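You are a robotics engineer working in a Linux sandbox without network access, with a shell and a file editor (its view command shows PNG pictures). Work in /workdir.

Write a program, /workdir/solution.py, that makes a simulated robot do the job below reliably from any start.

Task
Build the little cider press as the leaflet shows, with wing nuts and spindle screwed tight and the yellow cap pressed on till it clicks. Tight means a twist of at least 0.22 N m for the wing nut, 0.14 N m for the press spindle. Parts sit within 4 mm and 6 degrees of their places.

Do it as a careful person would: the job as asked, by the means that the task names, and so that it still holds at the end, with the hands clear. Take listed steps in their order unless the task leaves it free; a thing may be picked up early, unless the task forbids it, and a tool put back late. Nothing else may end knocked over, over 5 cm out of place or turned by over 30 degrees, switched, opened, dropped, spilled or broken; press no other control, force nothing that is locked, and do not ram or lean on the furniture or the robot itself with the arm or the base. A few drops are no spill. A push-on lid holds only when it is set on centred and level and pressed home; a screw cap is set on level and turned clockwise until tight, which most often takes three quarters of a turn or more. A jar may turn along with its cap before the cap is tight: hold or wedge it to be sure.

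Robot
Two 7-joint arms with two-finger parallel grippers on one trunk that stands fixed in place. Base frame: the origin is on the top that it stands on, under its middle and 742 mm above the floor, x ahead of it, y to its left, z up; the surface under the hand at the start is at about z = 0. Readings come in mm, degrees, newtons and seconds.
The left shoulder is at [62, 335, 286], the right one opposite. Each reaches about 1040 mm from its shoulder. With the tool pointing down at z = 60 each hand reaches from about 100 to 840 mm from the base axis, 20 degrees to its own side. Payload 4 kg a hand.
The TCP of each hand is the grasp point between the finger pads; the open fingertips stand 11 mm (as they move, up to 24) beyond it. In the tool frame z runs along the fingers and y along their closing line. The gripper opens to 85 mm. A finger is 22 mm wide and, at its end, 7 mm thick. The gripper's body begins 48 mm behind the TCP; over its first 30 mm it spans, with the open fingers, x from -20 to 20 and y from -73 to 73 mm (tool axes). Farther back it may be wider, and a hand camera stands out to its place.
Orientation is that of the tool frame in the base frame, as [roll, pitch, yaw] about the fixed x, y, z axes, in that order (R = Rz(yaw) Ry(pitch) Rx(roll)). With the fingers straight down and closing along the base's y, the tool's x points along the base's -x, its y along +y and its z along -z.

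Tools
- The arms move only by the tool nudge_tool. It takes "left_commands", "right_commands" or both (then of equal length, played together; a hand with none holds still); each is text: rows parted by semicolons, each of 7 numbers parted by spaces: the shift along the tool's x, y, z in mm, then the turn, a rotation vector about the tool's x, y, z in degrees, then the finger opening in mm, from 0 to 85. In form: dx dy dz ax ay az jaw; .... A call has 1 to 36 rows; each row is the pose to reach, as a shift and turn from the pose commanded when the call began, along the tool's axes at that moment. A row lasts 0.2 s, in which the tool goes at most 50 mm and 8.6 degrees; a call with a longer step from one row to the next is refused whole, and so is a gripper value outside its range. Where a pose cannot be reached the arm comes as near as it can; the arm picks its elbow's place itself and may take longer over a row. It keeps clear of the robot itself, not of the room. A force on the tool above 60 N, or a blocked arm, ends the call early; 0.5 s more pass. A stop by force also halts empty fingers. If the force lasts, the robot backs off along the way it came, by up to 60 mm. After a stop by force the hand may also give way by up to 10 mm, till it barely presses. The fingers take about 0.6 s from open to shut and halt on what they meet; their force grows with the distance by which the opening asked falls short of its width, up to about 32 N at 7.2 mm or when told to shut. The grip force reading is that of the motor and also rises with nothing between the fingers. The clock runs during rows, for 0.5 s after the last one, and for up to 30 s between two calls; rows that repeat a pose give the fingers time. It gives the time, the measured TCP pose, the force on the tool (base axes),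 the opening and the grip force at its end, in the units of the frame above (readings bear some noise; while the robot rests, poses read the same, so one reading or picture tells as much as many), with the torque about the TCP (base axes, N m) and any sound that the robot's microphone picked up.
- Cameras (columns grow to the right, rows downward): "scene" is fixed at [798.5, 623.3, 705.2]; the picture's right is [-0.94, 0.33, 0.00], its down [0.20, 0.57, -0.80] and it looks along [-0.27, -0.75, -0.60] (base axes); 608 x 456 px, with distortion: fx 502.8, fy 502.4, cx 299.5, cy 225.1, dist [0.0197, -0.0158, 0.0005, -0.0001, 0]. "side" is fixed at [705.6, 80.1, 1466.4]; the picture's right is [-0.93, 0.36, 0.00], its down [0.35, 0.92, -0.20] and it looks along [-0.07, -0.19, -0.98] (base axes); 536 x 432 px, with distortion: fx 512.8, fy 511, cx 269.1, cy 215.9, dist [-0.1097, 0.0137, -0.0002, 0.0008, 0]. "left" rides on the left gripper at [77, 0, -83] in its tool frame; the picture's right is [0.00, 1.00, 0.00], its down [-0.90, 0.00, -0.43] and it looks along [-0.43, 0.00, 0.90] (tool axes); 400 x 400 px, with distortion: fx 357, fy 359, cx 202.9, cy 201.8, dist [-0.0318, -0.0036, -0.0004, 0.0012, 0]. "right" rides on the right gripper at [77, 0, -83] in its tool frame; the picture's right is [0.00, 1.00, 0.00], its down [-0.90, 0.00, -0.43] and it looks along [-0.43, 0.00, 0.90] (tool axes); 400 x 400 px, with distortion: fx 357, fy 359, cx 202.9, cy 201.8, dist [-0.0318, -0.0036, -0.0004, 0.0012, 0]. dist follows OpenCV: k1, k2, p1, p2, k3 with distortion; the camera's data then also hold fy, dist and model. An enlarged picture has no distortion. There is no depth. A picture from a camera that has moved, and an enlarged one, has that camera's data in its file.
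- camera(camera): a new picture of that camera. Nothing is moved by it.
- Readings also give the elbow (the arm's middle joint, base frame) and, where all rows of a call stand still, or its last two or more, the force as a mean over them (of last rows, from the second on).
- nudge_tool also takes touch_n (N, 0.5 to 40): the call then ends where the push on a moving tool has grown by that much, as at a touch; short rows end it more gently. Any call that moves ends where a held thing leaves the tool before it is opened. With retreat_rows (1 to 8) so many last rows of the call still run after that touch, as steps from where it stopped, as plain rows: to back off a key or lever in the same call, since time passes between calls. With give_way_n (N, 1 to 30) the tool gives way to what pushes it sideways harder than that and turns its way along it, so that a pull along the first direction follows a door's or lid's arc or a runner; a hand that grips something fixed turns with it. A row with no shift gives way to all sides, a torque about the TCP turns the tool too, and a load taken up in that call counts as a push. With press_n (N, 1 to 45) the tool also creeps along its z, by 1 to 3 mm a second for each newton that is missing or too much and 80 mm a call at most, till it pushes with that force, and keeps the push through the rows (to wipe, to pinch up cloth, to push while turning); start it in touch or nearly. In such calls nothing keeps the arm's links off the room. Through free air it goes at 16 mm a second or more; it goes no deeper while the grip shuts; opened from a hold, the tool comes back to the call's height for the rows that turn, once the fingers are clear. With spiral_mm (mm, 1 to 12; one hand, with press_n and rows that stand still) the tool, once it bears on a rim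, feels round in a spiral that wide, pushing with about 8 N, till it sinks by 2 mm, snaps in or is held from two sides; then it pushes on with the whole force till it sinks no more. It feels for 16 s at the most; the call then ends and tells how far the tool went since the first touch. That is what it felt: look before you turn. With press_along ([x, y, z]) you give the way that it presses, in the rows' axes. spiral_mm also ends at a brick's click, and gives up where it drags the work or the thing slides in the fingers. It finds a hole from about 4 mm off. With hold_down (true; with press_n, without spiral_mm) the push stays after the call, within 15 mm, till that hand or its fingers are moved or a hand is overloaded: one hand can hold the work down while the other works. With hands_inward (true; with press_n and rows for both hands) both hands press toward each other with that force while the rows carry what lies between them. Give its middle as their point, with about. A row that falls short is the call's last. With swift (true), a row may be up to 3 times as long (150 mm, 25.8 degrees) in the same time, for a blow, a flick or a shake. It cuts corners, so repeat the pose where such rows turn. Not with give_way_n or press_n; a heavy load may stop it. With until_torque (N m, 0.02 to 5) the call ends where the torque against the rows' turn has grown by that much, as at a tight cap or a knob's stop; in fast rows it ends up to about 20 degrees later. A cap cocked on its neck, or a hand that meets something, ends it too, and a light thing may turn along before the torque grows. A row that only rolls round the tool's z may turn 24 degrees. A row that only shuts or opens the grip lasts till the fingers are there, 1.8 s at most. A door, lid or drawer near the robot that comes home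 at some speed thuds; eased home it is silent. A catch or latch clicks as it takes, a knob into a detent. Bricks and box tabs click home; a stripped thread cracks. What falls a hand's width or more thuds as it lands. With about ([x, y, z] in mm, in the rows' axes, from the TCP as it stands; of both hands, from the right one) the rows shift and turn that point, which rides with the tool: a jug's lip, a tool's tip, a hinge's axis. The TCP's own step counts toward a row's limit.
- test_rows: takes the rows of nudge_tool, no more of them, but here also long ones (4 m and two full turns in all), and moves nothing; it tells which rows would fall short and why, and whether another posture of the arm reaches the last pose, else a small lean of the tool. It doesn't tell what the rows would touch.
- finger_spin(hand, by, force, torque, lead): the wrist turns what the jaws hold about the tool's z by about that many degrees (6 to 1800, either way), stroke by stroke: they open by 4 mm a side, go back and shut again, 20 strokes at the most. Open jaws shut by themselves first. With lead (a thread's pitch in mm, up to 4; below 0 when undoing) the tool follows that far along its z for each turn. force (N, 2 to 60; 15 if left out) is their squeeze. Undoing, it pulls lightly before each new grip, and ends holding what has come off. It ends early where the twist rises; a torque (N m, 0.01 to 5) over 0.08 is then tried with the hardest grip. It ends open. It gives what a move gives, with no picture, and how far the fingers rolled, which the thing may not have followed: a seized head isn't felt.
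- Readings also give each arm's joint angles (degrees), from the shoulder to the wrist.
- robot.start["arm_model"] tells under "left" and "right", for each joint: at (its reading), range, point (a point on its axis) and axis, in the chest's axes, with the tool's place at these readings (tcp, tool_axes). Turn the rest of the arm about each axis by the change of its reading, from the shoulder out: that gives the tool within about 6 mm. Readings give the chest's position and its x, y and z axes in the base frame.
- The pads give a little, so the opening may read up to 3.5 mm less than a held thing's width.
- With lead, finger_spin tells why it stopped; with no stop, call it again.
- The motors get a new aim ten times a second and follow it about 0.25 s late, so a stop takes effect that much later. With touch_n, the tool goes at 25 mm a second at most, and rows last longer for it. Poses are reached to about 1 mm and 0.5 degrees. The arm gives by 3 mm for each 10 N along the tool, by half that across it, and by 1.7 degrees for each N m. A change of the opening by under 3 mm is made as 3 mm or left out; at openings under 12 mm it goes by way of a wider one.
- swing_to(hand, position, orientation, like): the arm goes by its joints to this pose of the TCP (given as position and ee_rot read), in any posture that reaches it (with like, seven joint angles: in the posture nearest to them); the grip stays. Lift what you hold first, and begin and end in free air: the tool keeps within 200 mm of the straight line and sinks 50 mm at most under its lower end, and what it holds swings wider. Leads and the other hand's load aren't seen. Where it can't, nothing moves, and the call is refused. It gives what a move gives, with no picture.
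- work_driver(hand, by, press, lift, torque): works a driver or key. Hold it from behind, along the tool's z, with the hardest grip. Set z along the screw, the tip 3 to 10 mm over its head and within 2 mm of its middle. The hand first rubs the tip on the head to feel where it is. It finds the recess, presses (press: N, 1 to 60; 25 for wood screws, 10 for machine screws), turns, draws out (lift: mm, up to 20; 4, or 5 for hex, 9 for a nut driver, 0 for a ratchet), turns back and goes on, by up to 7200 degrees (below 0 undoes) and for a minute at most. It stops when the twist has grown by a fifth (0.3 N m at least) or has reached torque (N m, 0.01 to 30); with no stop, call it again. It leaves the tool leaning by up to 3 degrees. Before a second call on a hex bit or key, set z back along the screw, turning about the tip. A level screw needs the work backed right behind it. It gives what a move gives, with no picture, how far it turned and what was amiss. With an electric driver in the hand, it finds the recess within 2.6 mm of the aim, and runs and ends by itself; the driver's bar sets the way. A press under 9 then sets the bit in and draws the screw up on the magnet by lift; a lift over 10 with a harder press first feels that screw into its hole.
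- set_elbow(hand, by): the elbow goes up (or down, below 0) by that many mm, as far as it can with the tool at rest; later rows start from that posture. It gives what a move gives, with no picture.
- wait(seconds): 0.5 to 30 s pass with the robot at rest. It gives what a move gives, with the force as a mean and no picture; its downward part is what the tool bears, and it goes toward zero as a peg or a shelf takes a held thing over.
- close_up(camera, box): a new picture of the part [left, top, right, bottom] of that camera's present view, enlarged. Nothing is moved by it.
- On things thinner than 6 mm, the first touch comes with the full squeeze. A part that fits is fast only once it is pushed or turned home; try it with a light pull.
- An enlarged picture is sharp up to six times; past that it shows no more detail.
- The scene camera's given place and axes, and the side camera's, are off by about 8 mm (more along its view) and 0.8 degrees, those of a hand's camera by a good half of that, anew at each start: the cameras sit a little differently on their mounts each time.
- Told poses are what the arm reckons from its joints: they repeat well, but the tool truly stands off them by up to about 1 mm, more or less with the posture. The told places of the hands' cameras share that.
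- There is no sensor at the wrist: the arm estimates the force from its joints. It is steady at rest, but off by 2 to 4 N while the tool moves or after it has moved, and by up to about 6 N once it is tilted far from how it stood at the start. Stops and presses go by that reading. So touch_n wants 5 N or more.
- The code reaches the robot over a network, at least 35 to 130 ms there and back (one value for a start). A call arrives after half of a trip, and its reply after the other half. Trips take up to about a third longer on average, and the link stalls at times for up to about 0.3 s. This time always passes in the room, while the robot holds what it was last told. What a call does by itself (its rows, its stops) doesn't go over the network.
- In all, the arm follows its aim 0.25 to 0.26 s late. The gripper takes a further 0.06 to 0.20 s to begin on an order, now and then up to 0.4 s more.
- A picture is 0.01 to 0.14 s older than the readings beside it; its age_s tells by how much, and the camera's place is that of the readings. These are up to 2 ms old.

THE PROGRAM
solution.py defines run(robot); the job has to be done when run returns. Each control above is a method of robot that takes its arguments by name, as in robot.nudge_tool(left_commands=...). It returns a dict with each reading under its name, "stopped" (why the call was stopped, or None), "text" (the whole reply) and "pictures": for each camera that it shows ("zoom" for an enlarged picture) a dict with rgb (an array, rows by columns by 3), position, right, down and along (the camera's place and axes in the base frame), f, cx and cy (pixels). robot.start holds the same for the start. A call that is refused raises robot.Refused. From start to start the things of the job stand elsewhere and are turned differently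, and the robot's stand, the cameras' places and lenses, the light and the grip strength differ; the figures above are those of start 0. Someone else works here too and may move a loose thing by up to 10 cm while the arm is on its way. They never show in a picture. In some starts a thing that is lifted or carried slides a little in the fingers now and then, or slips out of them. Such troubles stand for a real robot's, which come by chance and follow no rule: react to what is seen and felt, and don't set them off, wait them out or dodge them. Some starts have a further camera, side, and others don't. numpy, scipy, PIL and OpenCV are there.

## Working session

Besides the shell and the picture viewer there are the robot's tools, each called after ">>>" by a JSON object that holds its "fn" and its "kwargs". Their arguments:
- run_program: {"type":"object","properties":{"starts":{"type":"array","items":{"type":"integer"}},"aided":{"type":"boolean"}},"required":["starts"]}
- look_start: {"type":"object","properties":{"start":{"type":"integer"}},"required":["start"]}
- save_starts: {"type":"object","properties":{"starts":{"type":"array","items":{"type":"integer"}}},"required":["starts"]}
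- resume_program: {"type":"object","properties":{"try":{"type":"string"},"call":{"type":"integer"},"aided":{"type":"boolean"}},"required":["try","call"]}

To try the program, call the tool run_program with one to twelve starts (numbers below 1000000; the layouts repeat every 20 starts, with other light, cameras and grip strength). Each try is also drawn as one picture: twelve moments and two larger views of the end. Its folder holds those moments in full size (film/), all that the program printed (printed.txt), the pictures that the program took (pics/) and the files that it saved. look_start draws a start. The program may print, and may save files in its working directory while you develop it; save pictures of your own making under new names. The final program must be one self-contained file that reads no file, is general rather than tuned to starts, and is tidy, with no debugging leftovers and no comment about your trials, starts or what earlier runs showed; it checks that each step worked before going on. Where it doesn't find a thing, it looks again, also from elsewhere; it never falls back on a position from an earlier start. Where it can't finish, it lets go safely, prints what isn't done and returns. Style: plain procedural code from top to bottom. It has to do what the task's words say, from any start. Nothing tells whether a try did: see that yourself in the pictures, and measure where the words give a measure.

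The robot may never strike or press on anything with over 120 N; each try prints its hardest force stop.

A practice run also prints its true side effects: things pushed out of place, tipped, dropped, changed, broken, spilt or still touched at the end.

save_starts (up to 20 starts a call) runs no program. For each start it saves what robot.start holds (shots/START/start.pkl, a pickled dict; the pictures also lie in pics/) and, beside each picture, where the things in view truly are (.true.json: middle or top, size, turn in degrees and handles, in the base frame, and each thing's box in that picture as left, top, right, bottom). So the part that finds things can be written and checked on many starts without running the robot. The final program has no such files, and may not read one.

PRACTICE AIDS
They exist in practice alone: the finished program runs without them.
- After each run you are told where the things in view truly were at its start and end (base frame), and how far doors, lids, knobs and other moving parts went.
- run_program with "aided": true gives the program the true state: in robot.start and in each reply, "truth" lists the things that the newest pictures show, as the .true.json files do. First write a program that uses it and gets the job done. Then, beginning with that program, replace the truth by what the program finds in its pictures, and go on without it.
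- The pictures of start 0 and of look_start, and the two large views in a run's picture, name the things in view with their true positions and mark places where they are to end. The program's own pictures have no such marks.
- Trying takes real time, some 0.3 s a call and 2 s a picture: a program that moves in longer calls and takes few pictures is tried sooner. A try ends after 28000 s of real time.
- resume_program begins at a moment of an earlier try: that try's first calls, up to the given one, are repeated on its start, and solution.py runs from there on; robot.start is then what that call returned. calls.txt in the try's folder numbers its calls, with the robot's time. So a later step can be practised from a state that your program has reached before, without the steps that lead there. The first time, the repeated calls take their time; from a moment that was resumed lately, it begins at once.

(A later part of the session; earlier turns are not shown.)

```bash
cd /workdir && cat src/40_*
```

```text
# ---------------------------------------------------------------- what is known

def note(reply):
    """Keeps the readings of a reply."""
    state["sounds"] += str(reply.get("heard", ""))
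    for hand in HANDS:
        if hand + "_position" in reply:
            roll, pitch, yaw = reply[hand + "_ee_rot"]
            state[hand].update(pose=pose(*reply[hand + "_position"], yaw, pitch, roll), width=reply[hand + "_width"],
                               force=np.array(reply.get(hand + "_mean force", reply[hand + "_contact_force"])),
                               torque=np.array(reply[hand + "_ft_torque"]), joints=reply[hand + "_joint angles"])
    return reply


def begin(robot):
    """built and shunned are in the press's frame, which each arm reckons a little differently.
    found holds the loose parts' places, and trail the point where a part that went astray was last."""
    state.clear()
    state.update(robot=robot, sounds="", built=[], shunned=[], found={name: [] for name in PARTS}, stands=[], trail=None,
                 searches=0, left={}, right={})
    note(robot.start)
    for hand in HANDS:
        arm, lens = state[hand], make_view(robot.start["pictures"][hand])
        mount = inv(arm["pose"]) @ lens["pose"]
        arm.update({"aim": arm["pose"], "jaw": 85, "load": None, "lens": lens, "mount": mount, "told mount": mount})


def standing(hand):
    """The press as far as it is built."""
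    return [(body_of(name), state[hand]["press"] @ place) for name, place in state["built"]]


def fixed_things(hand):
    return standing(hand) + [(body_of(name), state[hand]["press"] @ place) for name, place in state["shunned"]]


def loose_parts():
    return [(body_of(name), place) for name, places in state["found"].items() for place in places]


def missing(name):
    """How many parts of a kind are at no known place."""
    in_work = [built for built, _ in state["built"]] + [state[hand]["load"] for hand in HANDS]
    return PARTS[name]["count"] - in_work.count(name) - len(state["found"][name])


def headway():
    """How high things may stand whose places are not known."""
    if not state["built"]:
        return LEAFLET_TOP
    return BOARD + max([25] + [SHAPES[name]["height"] for name in PARTS if missing(name)])


def points_of(things):
    return np.vstack([np.zeros((0, 3))] + [moved(place, thing["points"]) for thing, place in things])


def held_pose(hand):
    return state[hand]["pose"] @ inv(state[hand]["grip"])


def check_load(hand):
    arm, name = state[hand], state[hand]["load"]
    if name and arm["width"] < 2:
        arm["load"], state["trail"] = None, middle_of(name, held_pose(hand))
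        raise Trouble(f"the {name} slipped out of the fingers")


# ---------------------------------------------------------------- what the arms can do

def azimuth(hand, place):
    x, y = place[:2, 3] - SHOULDER[hand][:2]
    return np.degrees(np.arctan2(y, x))


def wrist_offset(hand, tool):
    return tool[:3, 3] - HAND_LENGTH * tool[:3, 2] - SHOULDER[hand]


def headroom(hand, tool):
    """How much higher than this pose the tool can go."""
    x, y, z = wrist_offset(hand, tool)
    return max(0.0, np.sqrt(max(0.0, REACH ** 2 - x * x - y * y)) - z)


def wrist_angles(hand, tool):
    """About how far the last three joints are from their middles at this pose, with the elbow up."""
    x, y, z = wrist_offset(hand, tool)
    stretch = norm([x, y, z])
    bend = np.arccos(np.clip((FOREARM ** 2 + stretch ** 2 - UPPER_ARM ** 2) / (2 * FOREARM * stretch), -1, 1))
    turn = pose(yaw=np.degrees(np.arctan2(y, x)), pitch=np.degrees(np.arccos(z / stretch) + bend)).T @ tool
    return np.degrees([np.arctan2(turn[1, 2], turn[0, 2]), np.arccos(np.clip(turn[2, 2], -1, 1)), np.arctan2(turn[2, 1], turn[2, 0])])


def wrist_turn(hand, tool):
    return wrist_angles(hand, tool)[2]


def strain(hand, tool):
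    """A cost that grows with the tool's lean and towards the limits of the arm, and is BARRED beyond them."""
    offset, lean = wrist_offset(hand, tool), 180 - tilt_of(tool)
    crossing = (offset + SHOULDER[hand])[1] * (1 if hand == "right" else -1)
    if lean > STEEPEST_LEAN or not 265 < norm(offset) < REACH or norm(offset[:2]) < 150 or offset[0] < 30 or crossing > 100 + offset[0] * 0.6:
        return BARRED
    swing, bend, turn = np.abs(wrist_angles(hand, tool))
    if swing > 120 or not 15 < bend < 110 or turn > 158:
        return BARRED
    return (2 * (lean > 4) + lean / 8 + max(0, norm(offset) - 660, 340 - norm(offset)) / 12
            + (max(0, turn - 70) + max(0, swing - 50)) / 25 + max(0, turn - 135) / 2 + max(0, crossing - 150) / 20)


def nearest_hand(place):
    return min(HANDS, key=lambda hand: strain(hand, downward(*place[:2, 3], 230, azimuth(hand, place)))
               + norm(place[:2, 3] - SHOULDER[hand][:2]) / 1000)


# ---------------------------------------------------------------- moving

def send(hand, poses, jaw=None, **options):
    """Moves the tool through the poses, and keeps track of where it is commanded to be. Gives the reply."""
    arm = state[hand]
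    jaw = arm["jaw"] if jaw is None else jaw
    text = "; ".join(" ".join(f"{value:.3f}" for value in [*six_of(inv(arm["aim"]) @ step), jaw]) for step in poses)
    reply = note(state["robot"].nudge_tool(**{hand + "_commands": text}, **options))
    aim, way = poses[-1], poses[-1][:3, 3] - arm["aim"][:3, 3]
    if reply["stopped"] and "touch_n" in options:
        aim = pose(*way * (way @ (arm["pose"] - aim)[:3, 3]) / (way @ way)) @ aim
    elif reply["stopped"] or np.abs(six_of(inv(aim) @ arm["pose"])[3:]).max() > 4:
        aim = arm["pose"]
    arm.update(aim=aim, jaw=jaw)
    check_load(hand)
    return reply


def between(start, end, step=45.0):
    """Poses along the straight way, the last of them the end."""
    change = six_of(inv(start) @ end)
    count = int(max(norm(change[:3]) / step, norm(change[3:]) / 8)) + 1
    return [start @ twist(change * (k + 1) / count) for k in range(count)]


def follow(hand, poses, jaw=None):
    """Moves through free air, where the readings also tell how true the kept aim is."""
    arm = state[hand]
    while poses:
        poses = between(arm["aim"], poses[0]) + poses[1:]
        reply = send(hand, poses[:21], jaw)
        error, poses = six_of(inv(arm["aim"]) @ arm["pose"]), poses[21:]
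        arm["aim"] = arm["aim"] @ twist(error * (1.0 if np.abs(error).max() > 1.5 else 0.3))
        if reply["stopped"]:
            raise Trouble(f"the {hand} hand was {reply['stopped']}")


def glide(hand, target, jaw=None, step=45.0):
    follow(hand, between(state[hand]["aim"], target, step), jaw)


def lift(hand, height):
    glide(hand, raised(state[hand]["aim"], np.clip(height, 0, headroom(hand, state[hand]["aim"]))), step=25)


def feel(hand, target, force=8):
    """Goes slowly to the target. Tells whether it got there without touching anything."""
    poses = between(state[hand]["aim"], target, 4.5)
    return not any(send(hand, poses[first:first + 36], touch_n=force)["stopped"] for first in range(0, len(poses), 36))


def set_jaw(hand, jaw):
    send(hand, [state[hand]["aim"]] * 2, jaw)


def clear_heights(hand, way):
    """For each tool pose of a way, the height at which the hand and its load pass over what may be under them."""
    arm, body = state[hand], hand_shape(12, 85)["points"][::3]
    if arm["load"]:
        body = np.r_[body, moved(inv(arm["grip"]), SHAPES[arm["load"]]["points"][::2])]
    tops, least = points_of(fixed_things(hand) + loose_parts() + state["stands"]), headway()
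    tops, heights = tops[tops[:, 2] > least], []
    for tool in way:
        points = moved(tool, body)
        under = np.where(cdist(points[:, :2], tops[:, :2]) < 32, tops[:, 2], 0).max(axis=1, initial=least)
        heights.append(tool[2, 3] + max(0.0, np.max(under + 18 - points[:, 2])))
    return np.minimum(np.maximum.accumulate(heights), np.maximum.accumulate(heights[::-1])[::-1])


def arched(hand, way):
    """The way raised to clear what is under it, as far as the arm can."""
    return [raised(tool, min(height - tool[2, 3], headroom(hand, tool))) for tool, height in zip(way, clear_heights(hand, way))]


def carrying_way(hand, way):
    """Of a way and some that bow to its sides, the one that keeps the load lowest and over the board."""
    options, side = [], np.cross((way[-1] - way[0])[:3, 3], [0, 0, 1])
    for bow in (0, -0.15, 0.15, -0.3, 0.3):
        bowed = arched(hand, [pose(*side * bow * np.sin(share)) @ tool for tool, share in zip(way, np.linspace(0, np.pi, len(way)))])
        _, outward, heights = moved(inv(state[hand]["press"]), np.array(bowed)[:, :3, 3]).T
        if bow == 0 or max(strain(hand, tool) for tool in bowed) < BARRED:
            options.append((heights.mean() + 50 * abs(bow) + 2 * max(0, np.abs(outward - 50).max() - 130), bowed))
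    return min(options, key=lambda option: option[0])[1]


def travel(hand, target, jaw=None):
    """Goes up, across above everything on the way, and down to the target; with a load it goes gently."""
    arm = state[hand]
    start, joint = arm["aim"], arm["joints"][6] * (1 if hand == "right" else -1)
    swing = wrist_turn(hand, target) - joint - wrapped(wrist_turn(hand, start) - joint) + azimuth(hand, target) - azimuth(hand, start)
    swing += wrapped(heading(target) - heading(start) - swing)
    first, last = (six_of(inv(downward(*end[:3, 3], heading(end))) @ end) for end in (start, target))
    shares = np.linspace(0, 1, int(max(gap(start, target) / (17 if arm["load"] else 30), (abs(swing) + norm(last - first)) / 7)) + 2)
    way = [downward(*(start + share * (target - start))[:3, 3], heading(start) + share * swing) @ twist(first + share * (last - first))
           for share in shares]
    poses = [start]
    for tool in (carrying_way if arm["load"] else arched)(hand, way) + [target]:
        poses += between(poses[-1], tool, 25 if arm["load"] else 45)
    follow(hand, poses[1:], jaw)
    if np.abs(six_of(inv(target) @ arm["pose"])).max() > 4:
        glide(hand, target)
    if np.abs(six_of(inv(target) @ arm["pose"])).max() > 6:
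        raise Trouble(f"the {hand} hand did not get to {target[:3, 3].round()}")


def is_parked(hand):
    return norm(state[hand]["pose"][:3, 3] - PARK[hand]) < 10


def park(hand):
    if not is_parked(hand):
        travel(hand, downward(*PARK[hand], azimuth(hand, pose(*PARK[hand]))), None if state[hand]["load"] else 85)


def use(hand):
    """Gets the other hand out of the way, and unwinds this one's arm if it nears the ends of its joints."""
    arm = state[hand]
    park(HANDS[1 - HANDS.index(hand)])
    if (max(abs(arm["joints"][k]) for k in (0, 2, 4)) > 115 or arm["joints"][1] < -25) and not arm["load"]:
        park(hand)
        lift(hand, 60)
        tool = raised(arm["aim"], 10)
        plain = [azimuth(hand, tool) * (1 if hand == "right" else -1), 15, 0, 75, 0, 90, 0]
        note(state["robot"].swing_to(hand=hand, position=tool[:3, 3].tolist(), orientation=[180, 0, heading(tool)], like=plain))
        arm["aim"] = arm["pose"]
    return hand


# ---------------------------------------------------------------- looking

def look(hand, point=None, radius=None):
    """A view from the hand's camera, enlarged to the radius about a point if one is given."""
    arm = state[hand]
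    note(state["robot"].wait(seconds=0.5))
    size = arm["lens"]["rgb"].shape[0]
    corner, side = np.zeros(2), size
    if point is not None:
        view = dict(arm["lens"], pose=arm["pose"] @ arm["mount"])
        side = int(np.clip(2 * arm["lens"]["f"] * radius / norm(point - view["pose"][:3, 3]), size / 6, size))
        corner = np.clip(project(view, point) - side / 2, 0, size - side)
    left, top = corner.astype(int).tolist()
    view = make_view(state["robot"].close_up(camera=hand, box=[left, top, left + side, top + side])["pictures"]["zoom"])
    tool = view["pose"] @ inv(arm["told mount"])
    tool[:3, 3] = arm["pose"][:3, 3]
    view.update(tool=tool, pose=tool @ arm["mount"], fingers=[(finger_shape(arm["width"]), tool)])
    return view


def viewpoint(hand, point, yaw, distance, lean=0.0):
    """The tool pose from which the camera looks at a point; a lean turns the view towards straight down."""
    tool = downward(0, 0, 0, yaw) @ pose(pitch=lean)
    camera = tool @ state[hand]["mount"]
    tool[:3, 3] = point - camera[:3, 3] - distance * camera[:3, 2]
    return tool


def look_around(hand, point, radius, count, lean=0):
    """Up to count views of what lies within the radius of a point, from sides as far apart as the arm can manage."""
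    tools, views, things = [], [], fixed_things(hand) + loose_parts()
    for turn in (-115, -80, -40, 0, 40, 80, 115):
        options = (viewpoint(hand, point, azimuth(hand, pose(*point)) + turn, max(2 * radius, 230) + farther, lean + more)
                   for farther in (0, 70, 140) for more in (0, 12, -12, 24))
        options = [tool for tool in options if strain(hand, tool) < BARRED and abs(wrist_turn(hand, tool)) < 140
                   and lowest_of_hand(tool) > headway() and clearance(hand_shape(12, 85), tool, things) > 12]
        if options:
            tools.append(min(options, key=lambda tool: hidden(point[None], (tool @ state[hand]["mount"])[:3, 3], standing(hand))[0]))
    tools.sort(key=lambda tool: wrist_turn(hand, tool) * np.sign(-wrist_turn(hand, state[hand]["aim"]) or 1))
    for k in np.unique(np.linspace(0, len(tools) - 1, count).round().astype(int)) if tools else ():
        with contextlib.suppress(Trouble):
            travel(use(hand), tools[k], 85)
            views.append(look(hand, point, radius))
    return views
```

```bash
cd /workdir && cat src/50_*
```

```text
# ---------------------------------------------------------------- finding the press

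def redness(rgb):
    red, green, blue = np.moveaxis(rgb.astype(np.float32) + 12, 2, 0)
    return (red > 1.9 * green) & (green < 1.35 * blue)


def press_guesses():
    """Places where the fixed cameras show something like the press's red base, the likeliest first."""
    guesses, thing = [], SHAPES["sockets"]
    for name in ("scene", "side"):
        if name in state["robot"].start["pictures"]:
            picture = state["robot"].camera(camera=name)["pictures"][name]
            lens = np.array([[picture["f"], 0, picture["cx"]], [0, picture.get("fy", picture["f"]), picture["cy"]], [0, 0, 1]])
            view = make_view(dict(picture, rgb=cv2.undistort(picture["rgb"], lens, np.array(picture.get("dist", [0] * 5), float))))
            view["slant"] = 4
            for place in sweep([view], thing, upright_turns(thing, 0, 3), pose(450), (450, 450), 3, most=4):
                ring = project(view, moved(place, np.vstack([circle(radius, FLOOR) for radius in (25, 45, 78)])))
                red = sample(redness(view["rgb"]).astype(np.float32), ring[None]).mean()
                guesses.append((match_quality([view], thing, place) + 0.5 * red, place))
    guesses = [place for _, place in sorted(guesses, key=lambda guess: -guess[0])]
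    return guesses[:3] + [pose(450, y) for y in (0, -200, 200)]


def sight_press(hand, guess):
    """The press's pose from a look at the guessed place, or None."""
    travel(hand, viewpoint(hand, guess[:3, 3] + [0, 0, FLOOR], azimuth(hand, guess), 370, 15), 85)
    views, thing = [look(hand)], SHAPES["sockets"]
    starts = sweep(views, thing, upright_turns(thing, 0, 1.5), pose(*guess[:2, 3]), (150, 150), 1.5, most=2)
    place, quality = best_fit(views, thing, starts, (5, 5, 4, 0.5, 0.5, 4), reaches=(4, 3, 2))
    return pose(*place[:2, 3], 0, yaw_of(place) + 180 * (place[:2, 1] @ place[:2, 3] < 0)) if quality > 0.3 else None


def calibrate(hand):
    """Fits the camera's mount and the press's pose, as this arm reckons it, to views of the floor's stripes."""
    arm, views, stripes = state[hand], [], SHAPES["stripes"]
    press = arm["press"]
    floor, middle = press[:3, 3] + [0, 0, FLOOR], azimuth(hand, press)
    for turn, side in ((-90, 1), (-30, -1), (30, 1), (90, -1)):
        travel(hand, downward(*press[:2, 3], 262, middle + turn) @ pose(y=55 * side), 85)
        views.append(look(hand, floor, 75))
    glide(hand, downward(*press[:2, 3], 262, middle + 90))
    for turn in (90, 30, -30, -90):
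        glide(hand, downward(*press[:2, 3], 170, middle + turn))
        views.append(look(hand, floor, 65))
    lift(hand, 90)
    spread = np.array([4, 4, 4, 0.5, 0.5, 0.5, 20, 20, 10])

    def placed(values):
        values = values * spread
        return arm["told mount"] @ twist(values[:6]), press @ pose(values[6], values[7], 0, values[8])

    def errors(values):
        mount, place = placed(values)
        return np.concatenate([misfit(dict(view, pose=view["tool"] @ mount), place, found) / 0.3
                               for view, found in zip(views, matches)] + [values])

    matches = []
    for view in views:
        rough = sweep([view], SHAPES["sockets"], [(np.eye(4), np.arange(-3, 3.1, 1))], press, (14, 14), 0.7)[0]
        matches.append(edge_matches(view, stripes, fit([view], stripes, rough, (2, 2, 5, 0.5, 0.5, 1), (1.2, 0.8))[0], 0.6))
    values = np.zeros(9)
    for _ in range(3):
        values = least_squares(errors, values, loss="soft_l1").x
        arm["mount"], arm["press"] = placed(values)
        for view in views:
            view["pose"] = view["tool"] @ arm["mount"]
        matches = [edge_matches(view, stripes, arm["press"], 0.7) for view in views]
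    return match_quality(views, stripes, arm["press"]) > 0.5


def find_press():
    for hand in HANDS:
        park(hand)
    for guess in press_guesses():
        first = use(nearest_hand(guess))
        second = HANDS[1 - HANDS.index(first)]
        state[first]["press"] = sight_press(first, guess)
        if state[first]["press"] is not None:
            state.update(built=[("base", np.eye(4))],
                         shunned=[("table", np.eye(4))] + [("leaflet's space", pose(x)) for x in (-250, 250)])
            if calibrate(first):
                state[second]["press"] = state[first]["press"]
                if calibrate(use(second)) or calibrate(second):
                    return
            state.update(built=[], shunned=[])
    raise Trouble("the press's base was not found")


# ---------------------------------------------------------------- finding the parts

def stand_under(name, place):
    """What holds such a part upright on the board, as a list of things."""
    return [(SHAPES[name + "'s stand"], place)] if name + "'s stand" in SHAPES and tilt_of(place) < 8 else []


def is_possible(name, place):
    """Whether a part could lie so: resting on something, and not inside anything."""
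    things = fixed_things("left") + loose_parts() + (state["stands"] if tilt_of(place) > 8 else [])
    room = clearance(body_of(name), place, things)
    core = min(distance_from(thing, moved(inv(at), middle_of(name, place)[None])) for thing, at in things)
    return room > -6.5 and core > 2 and (room < 6 or lowest(name, place) < 35)


def settled(name, place):
    """The place made exactly level and set on the board if it is nearly so, or else just clear of what is under it."""
    if name in REVERSIBLE and tilt_of(place) > 90:
        place = upended(name, place)
    if tilt_of(place) < 4:
        x, y, z = middle_of(name, place) - SHAPES[name]["middle"]
        place = pose(x, y, BOARD if abs(z - BOARD) < 3.5 else z, yaw_of(place))
    return raised(place, np.clip(-clearance(body_of(name), place, fixed_things("left")), 0, 3))


def judged(views, name, start, freedom):
    """A part's pose refined from a start, and how sure it is. A lying stave has a plain face, unlike the racks' slats."""
    thing, others = SHAPES[name], standing("left") + loose_parts() + stand_under(name, start)
    place, quality = fit(views, thing, start, freedom, (3, 2, 1.2), others)
    if name == "stave" and tilt_of(place) > 8:
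        quality -= 0.02 * max(0, mottling(views, thing, place, others) - 10)
    return place, quality * (quality > 0.15 and is_possible(name, place))


def variants(name, place, tipped):
    """Poses that look much like this one from above: spun about the part's own axis, or perhaps tipped about its top."""
    thing, place = SHAPES[name], upended(name, place) if name in REVERSIBLE and tilt_of(place) > 90 else place
    if name in THREADS:
        level = pose(*middle_of(name, place), yaw_of(place)) @ pose(*-thing["middle"]) if tilt_of(place) < 12 else place
        return [place] + [level @ pose(yaw=yaw) for yaw in range(0, thing["period"], 15)]
    if name == "stave" and tipped and tilt_of(place) < 25:
        top = place @ pose(z=thing["height"])
        return [top @ pose(pitch=pitch, roll=roll) @ pose(z=-thing["height"]) for pitch, roll in itertools.product(range(-12, 13, 4), repeat=2)]
    return [place]


def clearest(views, name, starts, tipped, count):
    """Up to count different poses of a part, refined from starts, with how sure each is; the surest first."""
    freedom, found = (3, 3, 3, 6, 6, 6) if tipped else (3, 3, 0.1, 0.1, 0.1, 6), []
    for place, quality in sorted((judged(views, name, start, freedom) for start in starts), key=lambda fitted: -fitted[1]):
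        if len(found) < count + 2 and all(norm(middle_of(name, place) - middle_of(name, other)) > 20 for other, _ in found):
            tries = [judged(views, name, start, freedom) for start in variants(name, place, tipped)]
            found.append(max(tries + [(place, quality)], key=lambda fitted: fitted[1]))
    return sorted(found, key=lambda fitted: -fitted[1])[:count]


def spot(views, name, area, spans, heights=None, count=1):
    """Up to count places in an area where views show such a part, the clearest first: upright on the board,
    or else turned any way, with its lowest point at or between some heights."""
    thing, rise = SHAPES[name], 0
    step = 2.5 if name == "beam" else np.clip(thing["radius"] / 16, 1.5, 2.5 if heights else 1.5)
    if not heights:
        turns = upright_turns(thing, BOARD, step)
    elif name in RESTS:
        turns = resting_turns(name, heights)
    else:
        turns, rise = any_turns(name, min(heights), step), np.ptp(heights) + 10
    starts = sweep(views, thing, turns, area, spans, step, rise, 150 if rise else 80, standing("left") + loose_parts())
    found = clearest(views, name, starts, bool(heights), count)
    return [place for place, quality in found if quality > max(0.22 if heights else 0.17, 0.5 * found[0][1])]


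def find_leaflet(side):
    """Keeps the hands out of all the space behind one side of the press, or just off the leaflet if it shows clearly."""
    area, thing = state["left"]["press"] @ pose(170 * side, -220), SHAPES["leaflet"]
    state["shunned"] = [(name, place) for name, place in state["shunned"] if place[0, 3] * side >= 0]
    views = look_around(use(nearest_hand(area)), area[:3, 3] + [0, 0, 60], 270, 4)
    starts = sweep(views, thing, [(np.eye(4), np.arange(-40, 41))], area, (180, 110), 4, most=3)
    place, quality = best_fit(views, thing, starts, (8, 8, 0.1, 0.1, 0.1, 2), reaches=(10, 6, 4))
    if quality > 0.45:
        state["shunned"] = [("table", np.eye(4)), ("leaflet", inv(state["left"]["press"]) @ place)]


def survey():
    """Looks over the board on both sides of the press, and then closer at the parts of which there are several.
    The leaflet stands behind the side that is free of staves."""
    press, views = state["left"]["press"], []
    stations = [press @ pose(along, 60, BOARD) for along in (-340, -120, 120, 340)]
    for hand in sorted(HANDS, key=is_parked):
        for station in (station for station in stations if nearest_hand(station) == hand):
            for turn in (-30, 30):
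                tool = viewpoint(hand, station[:3, 3], azimuth(hand, station) + turn, 430, 15)
                if strain(hand, tool) < BARRED:
                    travel(use(hand), tool, 85)
                    views.append(look(hand))
    for name in sorted(PARTS, key=lambda name: (PARTS[name]["count"], -SHAPES[name]["radius"])):
        count = PARTS[name]["count"]
        places = spot(views, name, press @ pose(y=60), (480, 210), count=count)
        if count > 1 and places:
            group = np.mean([middle_of(name, place) for place in places if gap(place, places[0]) < 200], axis=0)
            close = look_around(nearest_hand(pose(*group)), group + [0, 0, SHAPES[name]["height"] / 4], 135, 3 + count // 4, 6)
            places = spot(close, name, pose(*group[:2]), (150, 150), count=count) or places
        state["found"][name] = sorted((settled(name, place) for place in places), key=lambda place: gap(place, press))
        state["stands"] += [stand for place in state["found"][name] for stand in stand_under(name, place)]
    if state["found"]["stave"]:
        find_leaflet(-np.sign(sum((inv(press) @ place)[0, 3] for place in state["found"]["stave"])))


def pin_down(hand, name, guess):
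    """The pose of a part, turned any way, from close views of where it seems to be; or None."""
    thing, starts = SHAPES[name], [guess]
    views = look_around(hand, middle_of(name, guess), thing["radius"] + 15, 3, 6)
    step = np.clip(thing["radius"] / 16, 1.0, 2.5)
    if views and thing["radius"] < 60:
        turns = any_turns(name, lowest(name, guess) - 6, step)
        starts += sweep(views, thing, turns, pose(*middle_of(name, guess)[:2]), (12, 12), step, 12, 30, standing(hand))
    place, quality = clearest(views, name, starts, True, 1)[0]
    return settled(name, place) if quality > 0.45 else None


def search(name, point, rejected):
    """Looks round a point for a missing part: upright on the board, lying low, or on the press.
    Tells whether it found one, which then comes first among those found."""
    hand, area, press = nearest_hand(pose(*point)), pose(*point[:2]), state["left"]["press"]
    tops = {round(moved(place, part["corners"])[:, 2].max()) for thing, place in standing(hand) for part in thing["solids"]}
    stages = [(area, (140, 140), None), (area, (140, 140), [0, BOARD, 27])]
    stages += [(press, (135, 100), [top for top in tops if top > 30])] * int(gap(area, press) < 150)
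    views = look_around(hand, np.r_[point[:2], 25 * len(stages) - 25], 175, 4, 6)
    state["searches"] += 1
    for area, spans, heights in stages if views else ():
        for guess in spot(views, name, area, spans, heights, 2 if heights else 1):
            if all(norm(middle_of(name, guess) - middle) > 8 for middle in rejected):
                place = pin_down(hand, name, guess)
                if place is not None:
                    state["found"][name].insert(0, place)
                    return True
                rejected.append(middle_of(name, guess))
    return False


def whereabouts(name):
    """The next place to try for a part, or None. One that has gone astray is searched for outwards from its trail,
    and all over the table once no other of its kind is left."""
    press, trail, places = state["left"]["press"], state["trail"], state["found"][name]
    if missing(name) and (trail is not None or not places):
        points = [moved(press, np.array([x, y, 0])) for x in range(-400, 401, 200) for y in (-200, -20, 150)]
        points.sort(key=lambda point: gap(pose(*point), press if trail is None else pose(*trail)))
        points, rejected = [trail] * (trail is not None) + points, []
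        for point in points[:5] if places else points:
            if state["searches"] >= MOST_SEARCHES or search(name, point, rejected):
                break
    state["trail"] = None
    return places.pop(0) if places else None


def inspect(hand, name, guess):
    """The exact pose of a part from a close look at where it should be, or None."""
    thing, middle, lying = SHAPES[name], middle_of(name, guess), tilt_of(guess) > 1
    views, area = [look(hand, middle, thing["radius"] + 12)], pose(*middle[:2])
    yaws = np.arange(-30, 31, 5) if thing["period"] or lying else [0]
    starts = [guess] + sweep(views, thing, [(inv(area) @ guess, yaws)], area, (14, 14), 0.7, most=2)
    freedom = (2, 2, 1.5, 1, 1, 3) if lying else (3, 3, 0.1, 0.1, 0.1, 4 * bool(thing["period"]))
    others = standing(hand) + loose_parts() + stand_under(name, guess)
    place, quality = best_fit(views, thing, starts, freedom, others=others)
    if name in THREADS and not lying:
        place, quality = best_fit(views, thing, variants(name, place, False), freedom, others=others)
        place = place @ pose(yaw=wrapped(yaw_of(inv(guess) @ place), thing["period"]) - yaw_of(inv(guess) @ place))
    return place if quality > 0.45 else None
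```

```bash
cd /workdir && cat src/60_*
```

```text
# ---------------------------------------------------------------- choosing a grip
# A grip is the tool's pose in the part's frame. Goals are pairs of a cost and a pose in the press's frame.

def skew_of(pinch):
    """How far the faces that the two pads meet stand to either side of the closing line."""
    return pinch["width"] / 2 * np.tan(np.radians(wrapped(pinch["yaw"], 90)))


def contact(pinch, grip):
    """How long a stretch of the pinched faces the pads meet."""
    x, z = np.mgrid[-10:11, 0:24].reshape(2, -1)
    pad = moved(grip, np.c_[x, 0 * x, fingertips(pinch["width"]) - z])
    pad = pad[(pad[:, 2] >= pinch["low"]) & (pad[:, 2] <= pinch["high"])]
    across = pad @ np.cross(grip[:3, 1], [0, 0, 1])
    faces = [pad[np.abs(across - side * skew_of(pinch)) <= max(pinch["length"], 1)] for side in (-1, 1)]
    return min(norm(np.ptp(face, axis=0)) if len(face) else 0.0 for face in faces)


def grips_of(name, place):
    """The ways to pinch a part that lies at a place: their costs, pinches and grips. A skew pinch goes right to the ground."""
    ground, slope = lowest(name, place), np.degrees(np.arctan2(place[2, 1], place[2, 0]))
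    for rank, pinch in enumerate(PINCHES[name]):
        tip, skew = fingertips(pinch["width"]), skew_of(pinch) != 0
        corners = np.array([[x, y * (pinch["opening"] / 2 + 7), tip] for x in (-11, 11) for y in (-1, 1)])
        if pinch["length"] == 0 or name == "hoop":
            yaws = (slope if tilt_of(place) > 2 else 0) + np.arange(0, 360, 30)
        else:
            yaws = (pinch["yaw"], pinch["yaw"] + 180)
        shifts = {"beam": [(x, 0) for x in (0, -40, 40, -75, 75, -110, 110)], "hoop": [(0, -HOOP_RADIUS), (0, HOOP_RADIUS)]}
        for yaw, lean in itertools.product(yaws, (-90, 90) if skew else range(-176, 177, 8)):
            turn = downward(0, 0, pinch["hold"] + 5 + 11 * abs(np.sin(np.radians(lean))), yaw)
            if tilt_of(place @ turn @ pose(pitch=lean)) < 180 - (10 if skew else STEEPEST_LEAN) or abs((place @ turn)[2, 1]) > 0.6:
                continue
            for (x, y), up in itertools.product(shifts.get(name, [(0, 0)]), (0, -4, -8, -14, -22, -44, 6, 13.5)):
                tool = place @ turn @ pose(x, y, -up, pitch=lean) @ pose(z=5 - tip)
                depth = ground - moved(tool, corners)[:, 2].min()
                grip = inv(place) @ raised(tool, depth + 0.3 if skew else max(0.0, depth + 1.8))
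                stretch = contact(pinch, grip)
                if stretch >= 4:
                    yield (12 if name == "nut" else 6) * rank + abs(x) / 8 + 3 * bool(up) + abs(up) / 3 + 2 * max(0, 8 - stretch), pinch, grip


def crowding(room, tool, things, weight):
    """A cost for coming near things with the hand; with a weight of BARRED they must not be touched."""
    free = clearance(room, tool, things)
    return max(0.0, 8 - free) / 2 + weight * (np.clip(2 - free, 0, 15) if weight < BARRED else free < 0)


def best_goal(hand, name, pinch, grip, goals, limit=BARRED):
    """The cost and the pose of the goal that suits a grip best, of those that cost less than the limit."""
    part, press, options, best = PARTS[name], state[hand]["press"], [], None
    for cost, goal in goals:
        tool = press @ goal @ grip
        cost += strain(hand, tool)
        if cost < limit:
            camera_outside = tool[:2, 0] @ (tool - press)[:2, 3] > 0
            options.append((cost + strain(hand, raised(tool, part["mouth"] + 15)) / 1.01 + 1.5 * camera_outside, press @ goal))
    for cost, goal in sorted(options, key=lambda option: option[0]):
        if cost < min(limit, 0.9 * BARRED):
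            room, tool = hand_shape(pinch["width"], pinch["width"] + 9), raised(goal @ grip, part["rest"] - 1)
            cost += crowding(room, tool, fixed_things(hand), BARRED) + crowding(room, tool, loose_parts(), 5)
            cost += BARRED * (clearance(body_of(name), raised(goal, part["rest"]), loose_parts()) < 2)
            limit, best = (cost, goal) if cost < limit else (limit, best)
    return limit, best


def stand_off(name, pinch, grip):
    """How far back along its axis the tool must be for the fingertips to be clear of the part."""
    points = moved(inv(grip), SHAPES[name]["points"])
    return fingertips(pinch["width"]) - points[np.abs(points[:, 0]) < 25, 2].min() + 8


def plan(name, guess, goals, failed):
    """The hand, the part's pose, the pinch and the grip that suit both its place and a goal, unlike the tool poses that keep failing."""
    options, best, limit = [], None, 0.9 * BARRED
    for place in [guess, upended(name, guess)] if name in REVERSIBLE and tilt_of(guess) > 30 else [guess]:
        for cost, pinch, grip in grips_of(name, place):
            tool = place @ grip
            cost += 8 * max(0, sum(np.abs(six_of(inv(tool) @ other)).max() < 7 for other in failed) - 1)
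            options += [(cost + strain(hand, tool) + 2 * is_parked(hand), hand, place, pinch, grip) for hand in HANDS]
    for cost, hand, place, pinch, grip in sorted(options, key=lambda option: option[0]):
        if cost >= limit:
            break
        tool, hover = place @ grip, place @ grip @ pose(z=-stand_off(name, pinch, grip) - 35)
        camera = tool @ state[hand]["mount"]
        cost += max(strain(hand, hover), strain(hand, raised(tool, 60))) / 1.01
        cost += 3 * (camera[2, 2] > -0.5 or hidden(middle_of(name, place)[None], camera[:3, 3], standing(hand) + loose_parts())[0])
        cost += best_goal(hand, name, pinch, grip, goals, limit - cost)[0] if cost < limit else 0
        for extra, opening in ((0, pinch["opening"]), (4, pinch["width"] + 9)):
            room = hand_shape(pinch["width"], opening)
            if cost + extra < limit - 0.5 and clearance(room, tool, [(body_of(name), place)]) > -0.5:
                extra += (crowding(room, tool, fixed_things(hand), BARRED) + crowding(room, hover, fixed_things(hand), BARRED)
                          + crowding(room, tool, loose_parts() + state["stands"], 5))
                if cost + extra < limit - 0.5:
                    limit, best = cost + extra, (hand, place, dict(pinch, opening=opening), grip)
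    return best


def resting_goals(name, near):
    """Free places on the board for a part to be gripped anew: upright if it can be, else as nearly so as it can.
    A squat part that is let go on the edge of its underside falls upright."""
    press, thing, things = state["left"]["press"], SHAPES[name], standing("left") + loose_parts() + state["stands"]
    taken = moved(inv(press), np.r_[points_of(things), [moved(at, other["middle"]) for other, at in things]])[:, :2]
    spots, goals = np.mgrid[-380:381:20, -70:131:20].reshape(2, -1).T, []
    costs = (norm(spots - middle_of(name, inv(press) @ near)[:2], axis=1) / 50 + np.abs(spots[:, 1] - 50) / 30
             - np.minimum(cdist(spots, taken).min(axis=1), 80) / 6)
    costs[hidden(moved(press, np.insert(spots, 2, BOARD + 2, axis=1)), np.array([0, 0, 1e6]), things)] = np.inf
    spins = range(0, 360, thing["period"] // 2 or 30)
    tilts = (90,) if name in ("stave", "block", "spindle") else (38, 90)
    turns = [np.eye(4), pose(pitch=180)] + [pose(pitch=tilt) @ pose(yaw=spin) for tilt in tilts for spin in spins]
    while len(goals) < 70 * len(turns) and costs.min() < np.inf:
        spot, cost = spots[costs.argmin()], costs.min() + 15
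        costs[norm(spots - spot, axis=1) < 70] = np.inf
        for yaw, turn in itertools.product(range(0, 360, 30), turns):
            goal = pose(*spot, 0, yaw) @ turn @ pose(*-thing["middle"])
            goal = raised(goal, BOARD - lowest(name, goal))
            if cdist(moved(goal, thing["points"][::4])[:, :2], taken[norm(taken - spot, axis=1) < thing["radius"] + 12]).min(initial=99) > 12:
                goals.append((cost + tilt_of(goal), goal))
    return goals


# ---------------------------------------------------------------- taking and placing

def holds(hand, pinch):
    return -4 < state[hand]["width"] - pinch["width"] < 3


def let_go(hand, opening, distance):
    """Opens the fingers and draws them back along the tool."""
    state[hand]["load"] = None
    set_jaw(hand, opening)
    glide(hand, state[hand]["aim"] @ pose(z=-distance), step=25)


def drag(name, place):
    """Draws a part towards free room with the shut fingertips on its top. Tells whether a hand could get there."""
    points, press = moved(place, body_of(name)["points"]), state["left"]["press"]
    tall = points_of(fixed_things("left") + loose_parts() + state["stands"])
    tall = tall[tall[:, 2] > points[:, 2].min() + 4, :2]
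    top = points[points[:, 2] > points[:, 2].max() - 2]
    top = top[norm(top - top.mean(axis=0), axis=1).argmin()] if name == "hoop" else top.mean(axis=0)
    way = max(circle(40, 0, sides=12), key=lambda way: sum(min(50, cdist((points + share * way)[::3, :2], tall).min()) for share in (0.2, 0.5, 1))
              - abs(moved(inv(press), top + way)[1] - 50) / 4 - abs(way @ place[:3, 0]) * (name in ("beam", "handle")))
    options = []
    for hand, yaw, pitch, roll in itertools.product(HANDS, range(0, 360, 30), (0, -18, 18, -36, 36), (0, -25, 25)):
        tool = downward(*top, yaw) @ pose(pitch=pitch, roll=roll) @ pose(z=-fingertips(0))
        ends = (tool, pose(*way) @ tool, raised(tool, 45))
        cost = max(strain(hand, end) for end in ends)
        if cost < BARRED:
            options.append((cost + max(crowding(hand_shape(0, 4), end, fixed_things(hand) + loose_parts(), BARRED) for end in ends), hand, tool))
    cost, hand, tool = min(options, key=lambda option: option[0], default=(BARRED, None, None))
    if cost < BARRED:
        state["trail"] = top + way
        travel(use(hand), raised(tool, 45), 0)
        feel(hand, raised(tool, -8), 6)
        send(hand, between(state[hand]["aim"], pose(*way) @ state[hand]["aim"], 2), press_n=6, press_along=(-tool[2, :3]).tolist())
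        lift(hand, 45)
    return cost < BARRED


def fetch(name, guess, goals, failed):
    """Lifts the part that lies at about the guessed place. Gives the hand that holds it. The hand wants to see
    the part between its fingers first, unless a search has just shown that it is there all the same."""
    way = plan(name, guess, goals, failed) or plan(name, guess, resting_goals(name, guess), failed)
    if way is None:
        if not drag(name, guess):
            state["found"][name].append(guess)
        raise Trouble(f"the {name} lies where the fingers cannot get at it")
    hand, guess, pinch, grip = way
    arm, back, wary = state[use(hand)], stand_off(name, pinch, grip), all(gap(guess @ grip, tool) > 25 for tool in failed)
    failed.append(guess @ grip)
    state["trail"] = middle_of(name, guess)
    travel(hand, guess @ grip @ pose(z=-back - 35), pinch["opening"])
    place = inspect(hand, name, guess)
    if place is None and wary:
        raise Trouble(f"the {name} is not where it was seen")
    place = guess if place is None else place
    if np.abs(six_of(inv(guess) @ place)).max() > 6:
        state["found"][name].insert(0, place)
        raise Trouble(f"the {name} has shifted")
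    if tilt_of(guess) > 1:
        place = raised(place, lowest(name, guess) - lowest(name, place))
    glide(hand, place @ grip @ pose(z=-back))
    feel(hand, place @ grip)
    seen = inspect(hand, name, place)
    if seen is None or gap(seen, place) > 3.5:
        seen = None if wary else place
    if seen is not None and norm((arm["pose"] - place @ grip)[:3, 3]) < 4:
        set_jaw(hand, 0)
    if arm["jaw"] > 0 or not holds(hand, pinch):
        let_go(hand, pinch["opening"], back + 20)
        raise Trouble(f"the {name} was not gripped")
    centred = inv(grip)
    centred[[0, 2], 3] = (inv(arm["pose"]) @ seen)[[0, 2], 3]
    arm.update(load=name, pinch=pinch, grip=inv(centred), source=seen)
    state["trail"] = None
    lift(hand, 18 + max([7] + [stand["height"] for stand, _ in stand_under(name, seen)]))
    return hand


def measure_hold(hand):
    """Finds from a picture how the part lies in the fingers now; it may have slid or swung. Gives the view."""
    arm, name = state[hand], state[hand]["load"]
    thing = SHAPES[name]
    view = look(hand, middle_of(name, held_pose(hand)), thing["radius"] + 12)
    check_load(hand)
    tool, others = view["tool"], standing(hand)
    expected = tool @ inv(arm["grip"])
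    pads = tool @ pose(z=fingertips(arm["width"]) - 6) @ pose(pitch=np.degrees(np.arctan2(-tool[2, 0], -tool[2, 2])))
    edges = visible_edges(thing, expected, view, others)
    slides = np.array([pads @ pose(x, 0, z, pitch=pitch) for x in range(-8, 9) for z in range(-5, 15) for pitch in range(-24, 25, 2)])
    slides = slides @ inv(pads) @ expected
    ranks = np.argsort(-agreement(view, slides, edges[::1 + len(edges) // 120], 2.0).mean(axis=1))
    spin = bool(thing["period"]) or abs(expected[:3, 2] @ pads[:3, 2]) < 0.9
    place, quality = fit([view], thing, expected, (0.7, 0.7, 1.5, 0.7, 1, 0.7 * spin), others=others, pivot=pads)
    slid, merit = best_fit([view], thing, slides[ranks[:40:8]], (2, 0.7, 3, 1.5, 4, 2 * spin), others=others, pivot=pads)
    if merit > quality + 0.12:
        place, quality = slid, merit
    if quality < 0.4 or not holds(hand, arm["pinch"]):
        raise Trouble(f"the {name} lies askew in the fingers")
    arm["grip"] = inv(place) @ tool
    return view


def tip_target(hand, point):
    """The aim that brings the middle of the held part's underside to a point, without turning the tool."""
    arm = state[hand]
    target = arm["aim"].copy()
    target[:3, 3] = point + (arm["pose"] - held_pose(hand))[:3, 3]
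    return target


def insert(hand, goal):
    """Lowers the held part into its place, as far as the fingers can follow it, and lets it go."""
    arm, name = state[hand], state[hand]["load"]
    part, width, hover = PARTS[name], arm["pinch"]["width"], PARTS[name]["mouth"] + 13
    travel(hand, raised(goal @ arm["grip"], hover + 2))
    for x, y in ((0, 0), (0, 0), (0, 0.8), (0, -0.8), (1.2, 0), (-1.2, 0), (0, 1.6), (0, -1.6), (2.4, 0), (-2.4, 0)):
        for _ in range(3):
            view = measure_hold(hand)
            turn = six_of(inv(goal) @ held_pose(hand))[3:]
            depth = next((depth for depth in np.arange(-3, part["mouth"], 0.5)
                          if clearance(hand_shape(width, width + 9), raised(goal @ arm["grip"], depth), standing(hand)) > 1.2), BARRED)
            if depth > part["rest"] + 1 or strain(hand, goal @ arm["grip"]) >= BARRED:
                raise Trouble(f"the {name} cannot be set in as it lies in the fingers")
            if norm(turn) > 0.8:
                glide(hand, raised(goal @ arm["grip"], hover))
            if norm(turn) < 3:
                break
        point = moved(pose(*goal[:3, 3], heading(arm["pose"])), np.array([x, y, 0]))
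        if name == "stave":
            others = standing(hand) + [(SHAPES[name], held_pose(hand))]
            seen, quality = fit([view], SHAPES["stripes"], arm["press"], (1, 1, 0, 0, 0, 0.1), (1.2, 0.8), others)
            point += (seen @ inv(arm["press"]) @ goal - goal)[:3, 3] * (quality > 0.6)
        glide(hand, tip_target(hand, point + [0, 0, hover - 2]))
        feel(hand, tip_target(hand, point + [0, 0, depth]), 7)
        height = held_pose(hand)[2, 3] - goal[2, 3]
        if height < max(part["rest"], depth + 1):
            let_go(hand, width + 9, stand_off(name, arm["pinch"], arm["grip"]) + 32)
            return
        lift(hand, hover - height)
        if height > part["mouth"] + 6:
            break
    raise Trouble(f"the {name} does not go in")


def resting_place(hand, goals):
    """Where to set the held part down, if possible so that the next grip can take it to a goal or turn it farther up."""
    arm, name = state[hand], state[hand]["load"]
    rests, places = resting_goals(name, held_pose(hand)), []
    while len(places) < 10:
        place = best_goal(hand, name, arm["pinch"], arm["grip"], rests)[1]
        if place is None:
            break
        if not goals or plan(name, place, goals + [rest for rest in rests if tilt_of(rest[1]) < tilt_of(place) - 45], []):
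            return place
        places.append(place)
        tried = inv(arm["press"]) @ place
        rests = [(cost + 3 * (gap(rest, tried) < 60), rest) for cost, rest in rests if not np.allclose(rest, tried)]
    return (places + [arm["source"]])[0]


def set_down(hand, goals=()):
    """Sets a part that is still held down on the board, or else on what is under it."""
    arm, name = state[hand], state[hand]["load"]
    if name:
        with contextlib.suppress(Trouble):
            travel(hand, raised(resting_place(hand, goals) @ arm["grip"], 30))
    if arm["load"]:
        feel(hand, raised(arm["aim"], -15 - lowest(name, held_pose(hand))), 6)
        state["trail"] = middle_of(name, held_pose(hand))
        let_go(hand, arm["pinch"]["opening"], stand_off(name, arm["pinch"], arm["grip"]) + 20)


def locate(views, hand, name, goal, low, high):
    """The pose of a part that has been let go between two heights above its goal, or None."""
    thing, others, starts = SHAPES[name], standing(hand), []
    for yaw in np.arange(0, thing["period"], 4) if name in ("nut", "spindle") else [0]:
        stack = np.array([raised(goal, z) @ pose(yaw=yaw) for z in np.arange(low, high + 0.1, 0.7)])
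        scores = sum(agreement(view, stack, visible_edges(thing, stack[0], view, others), 1.5).mean(axis=1) for view in views)
        starts += [(scores[k], stack[k]) for k in np.argsort(-scores)[:2]]
    starts = [start for _, start in sorted(starts, key=lambda start: -start[0])[:6]] + [goal]
    loose = 1.5 if name in ("hoop", "plate", "block") else 0.4
    place, quality = best_fit(views, thing, starts, (loose, loose, 2, 1, 1, 3 * bool(thing["period"])), others=others)
    return place if quality > 0.35 else None
```

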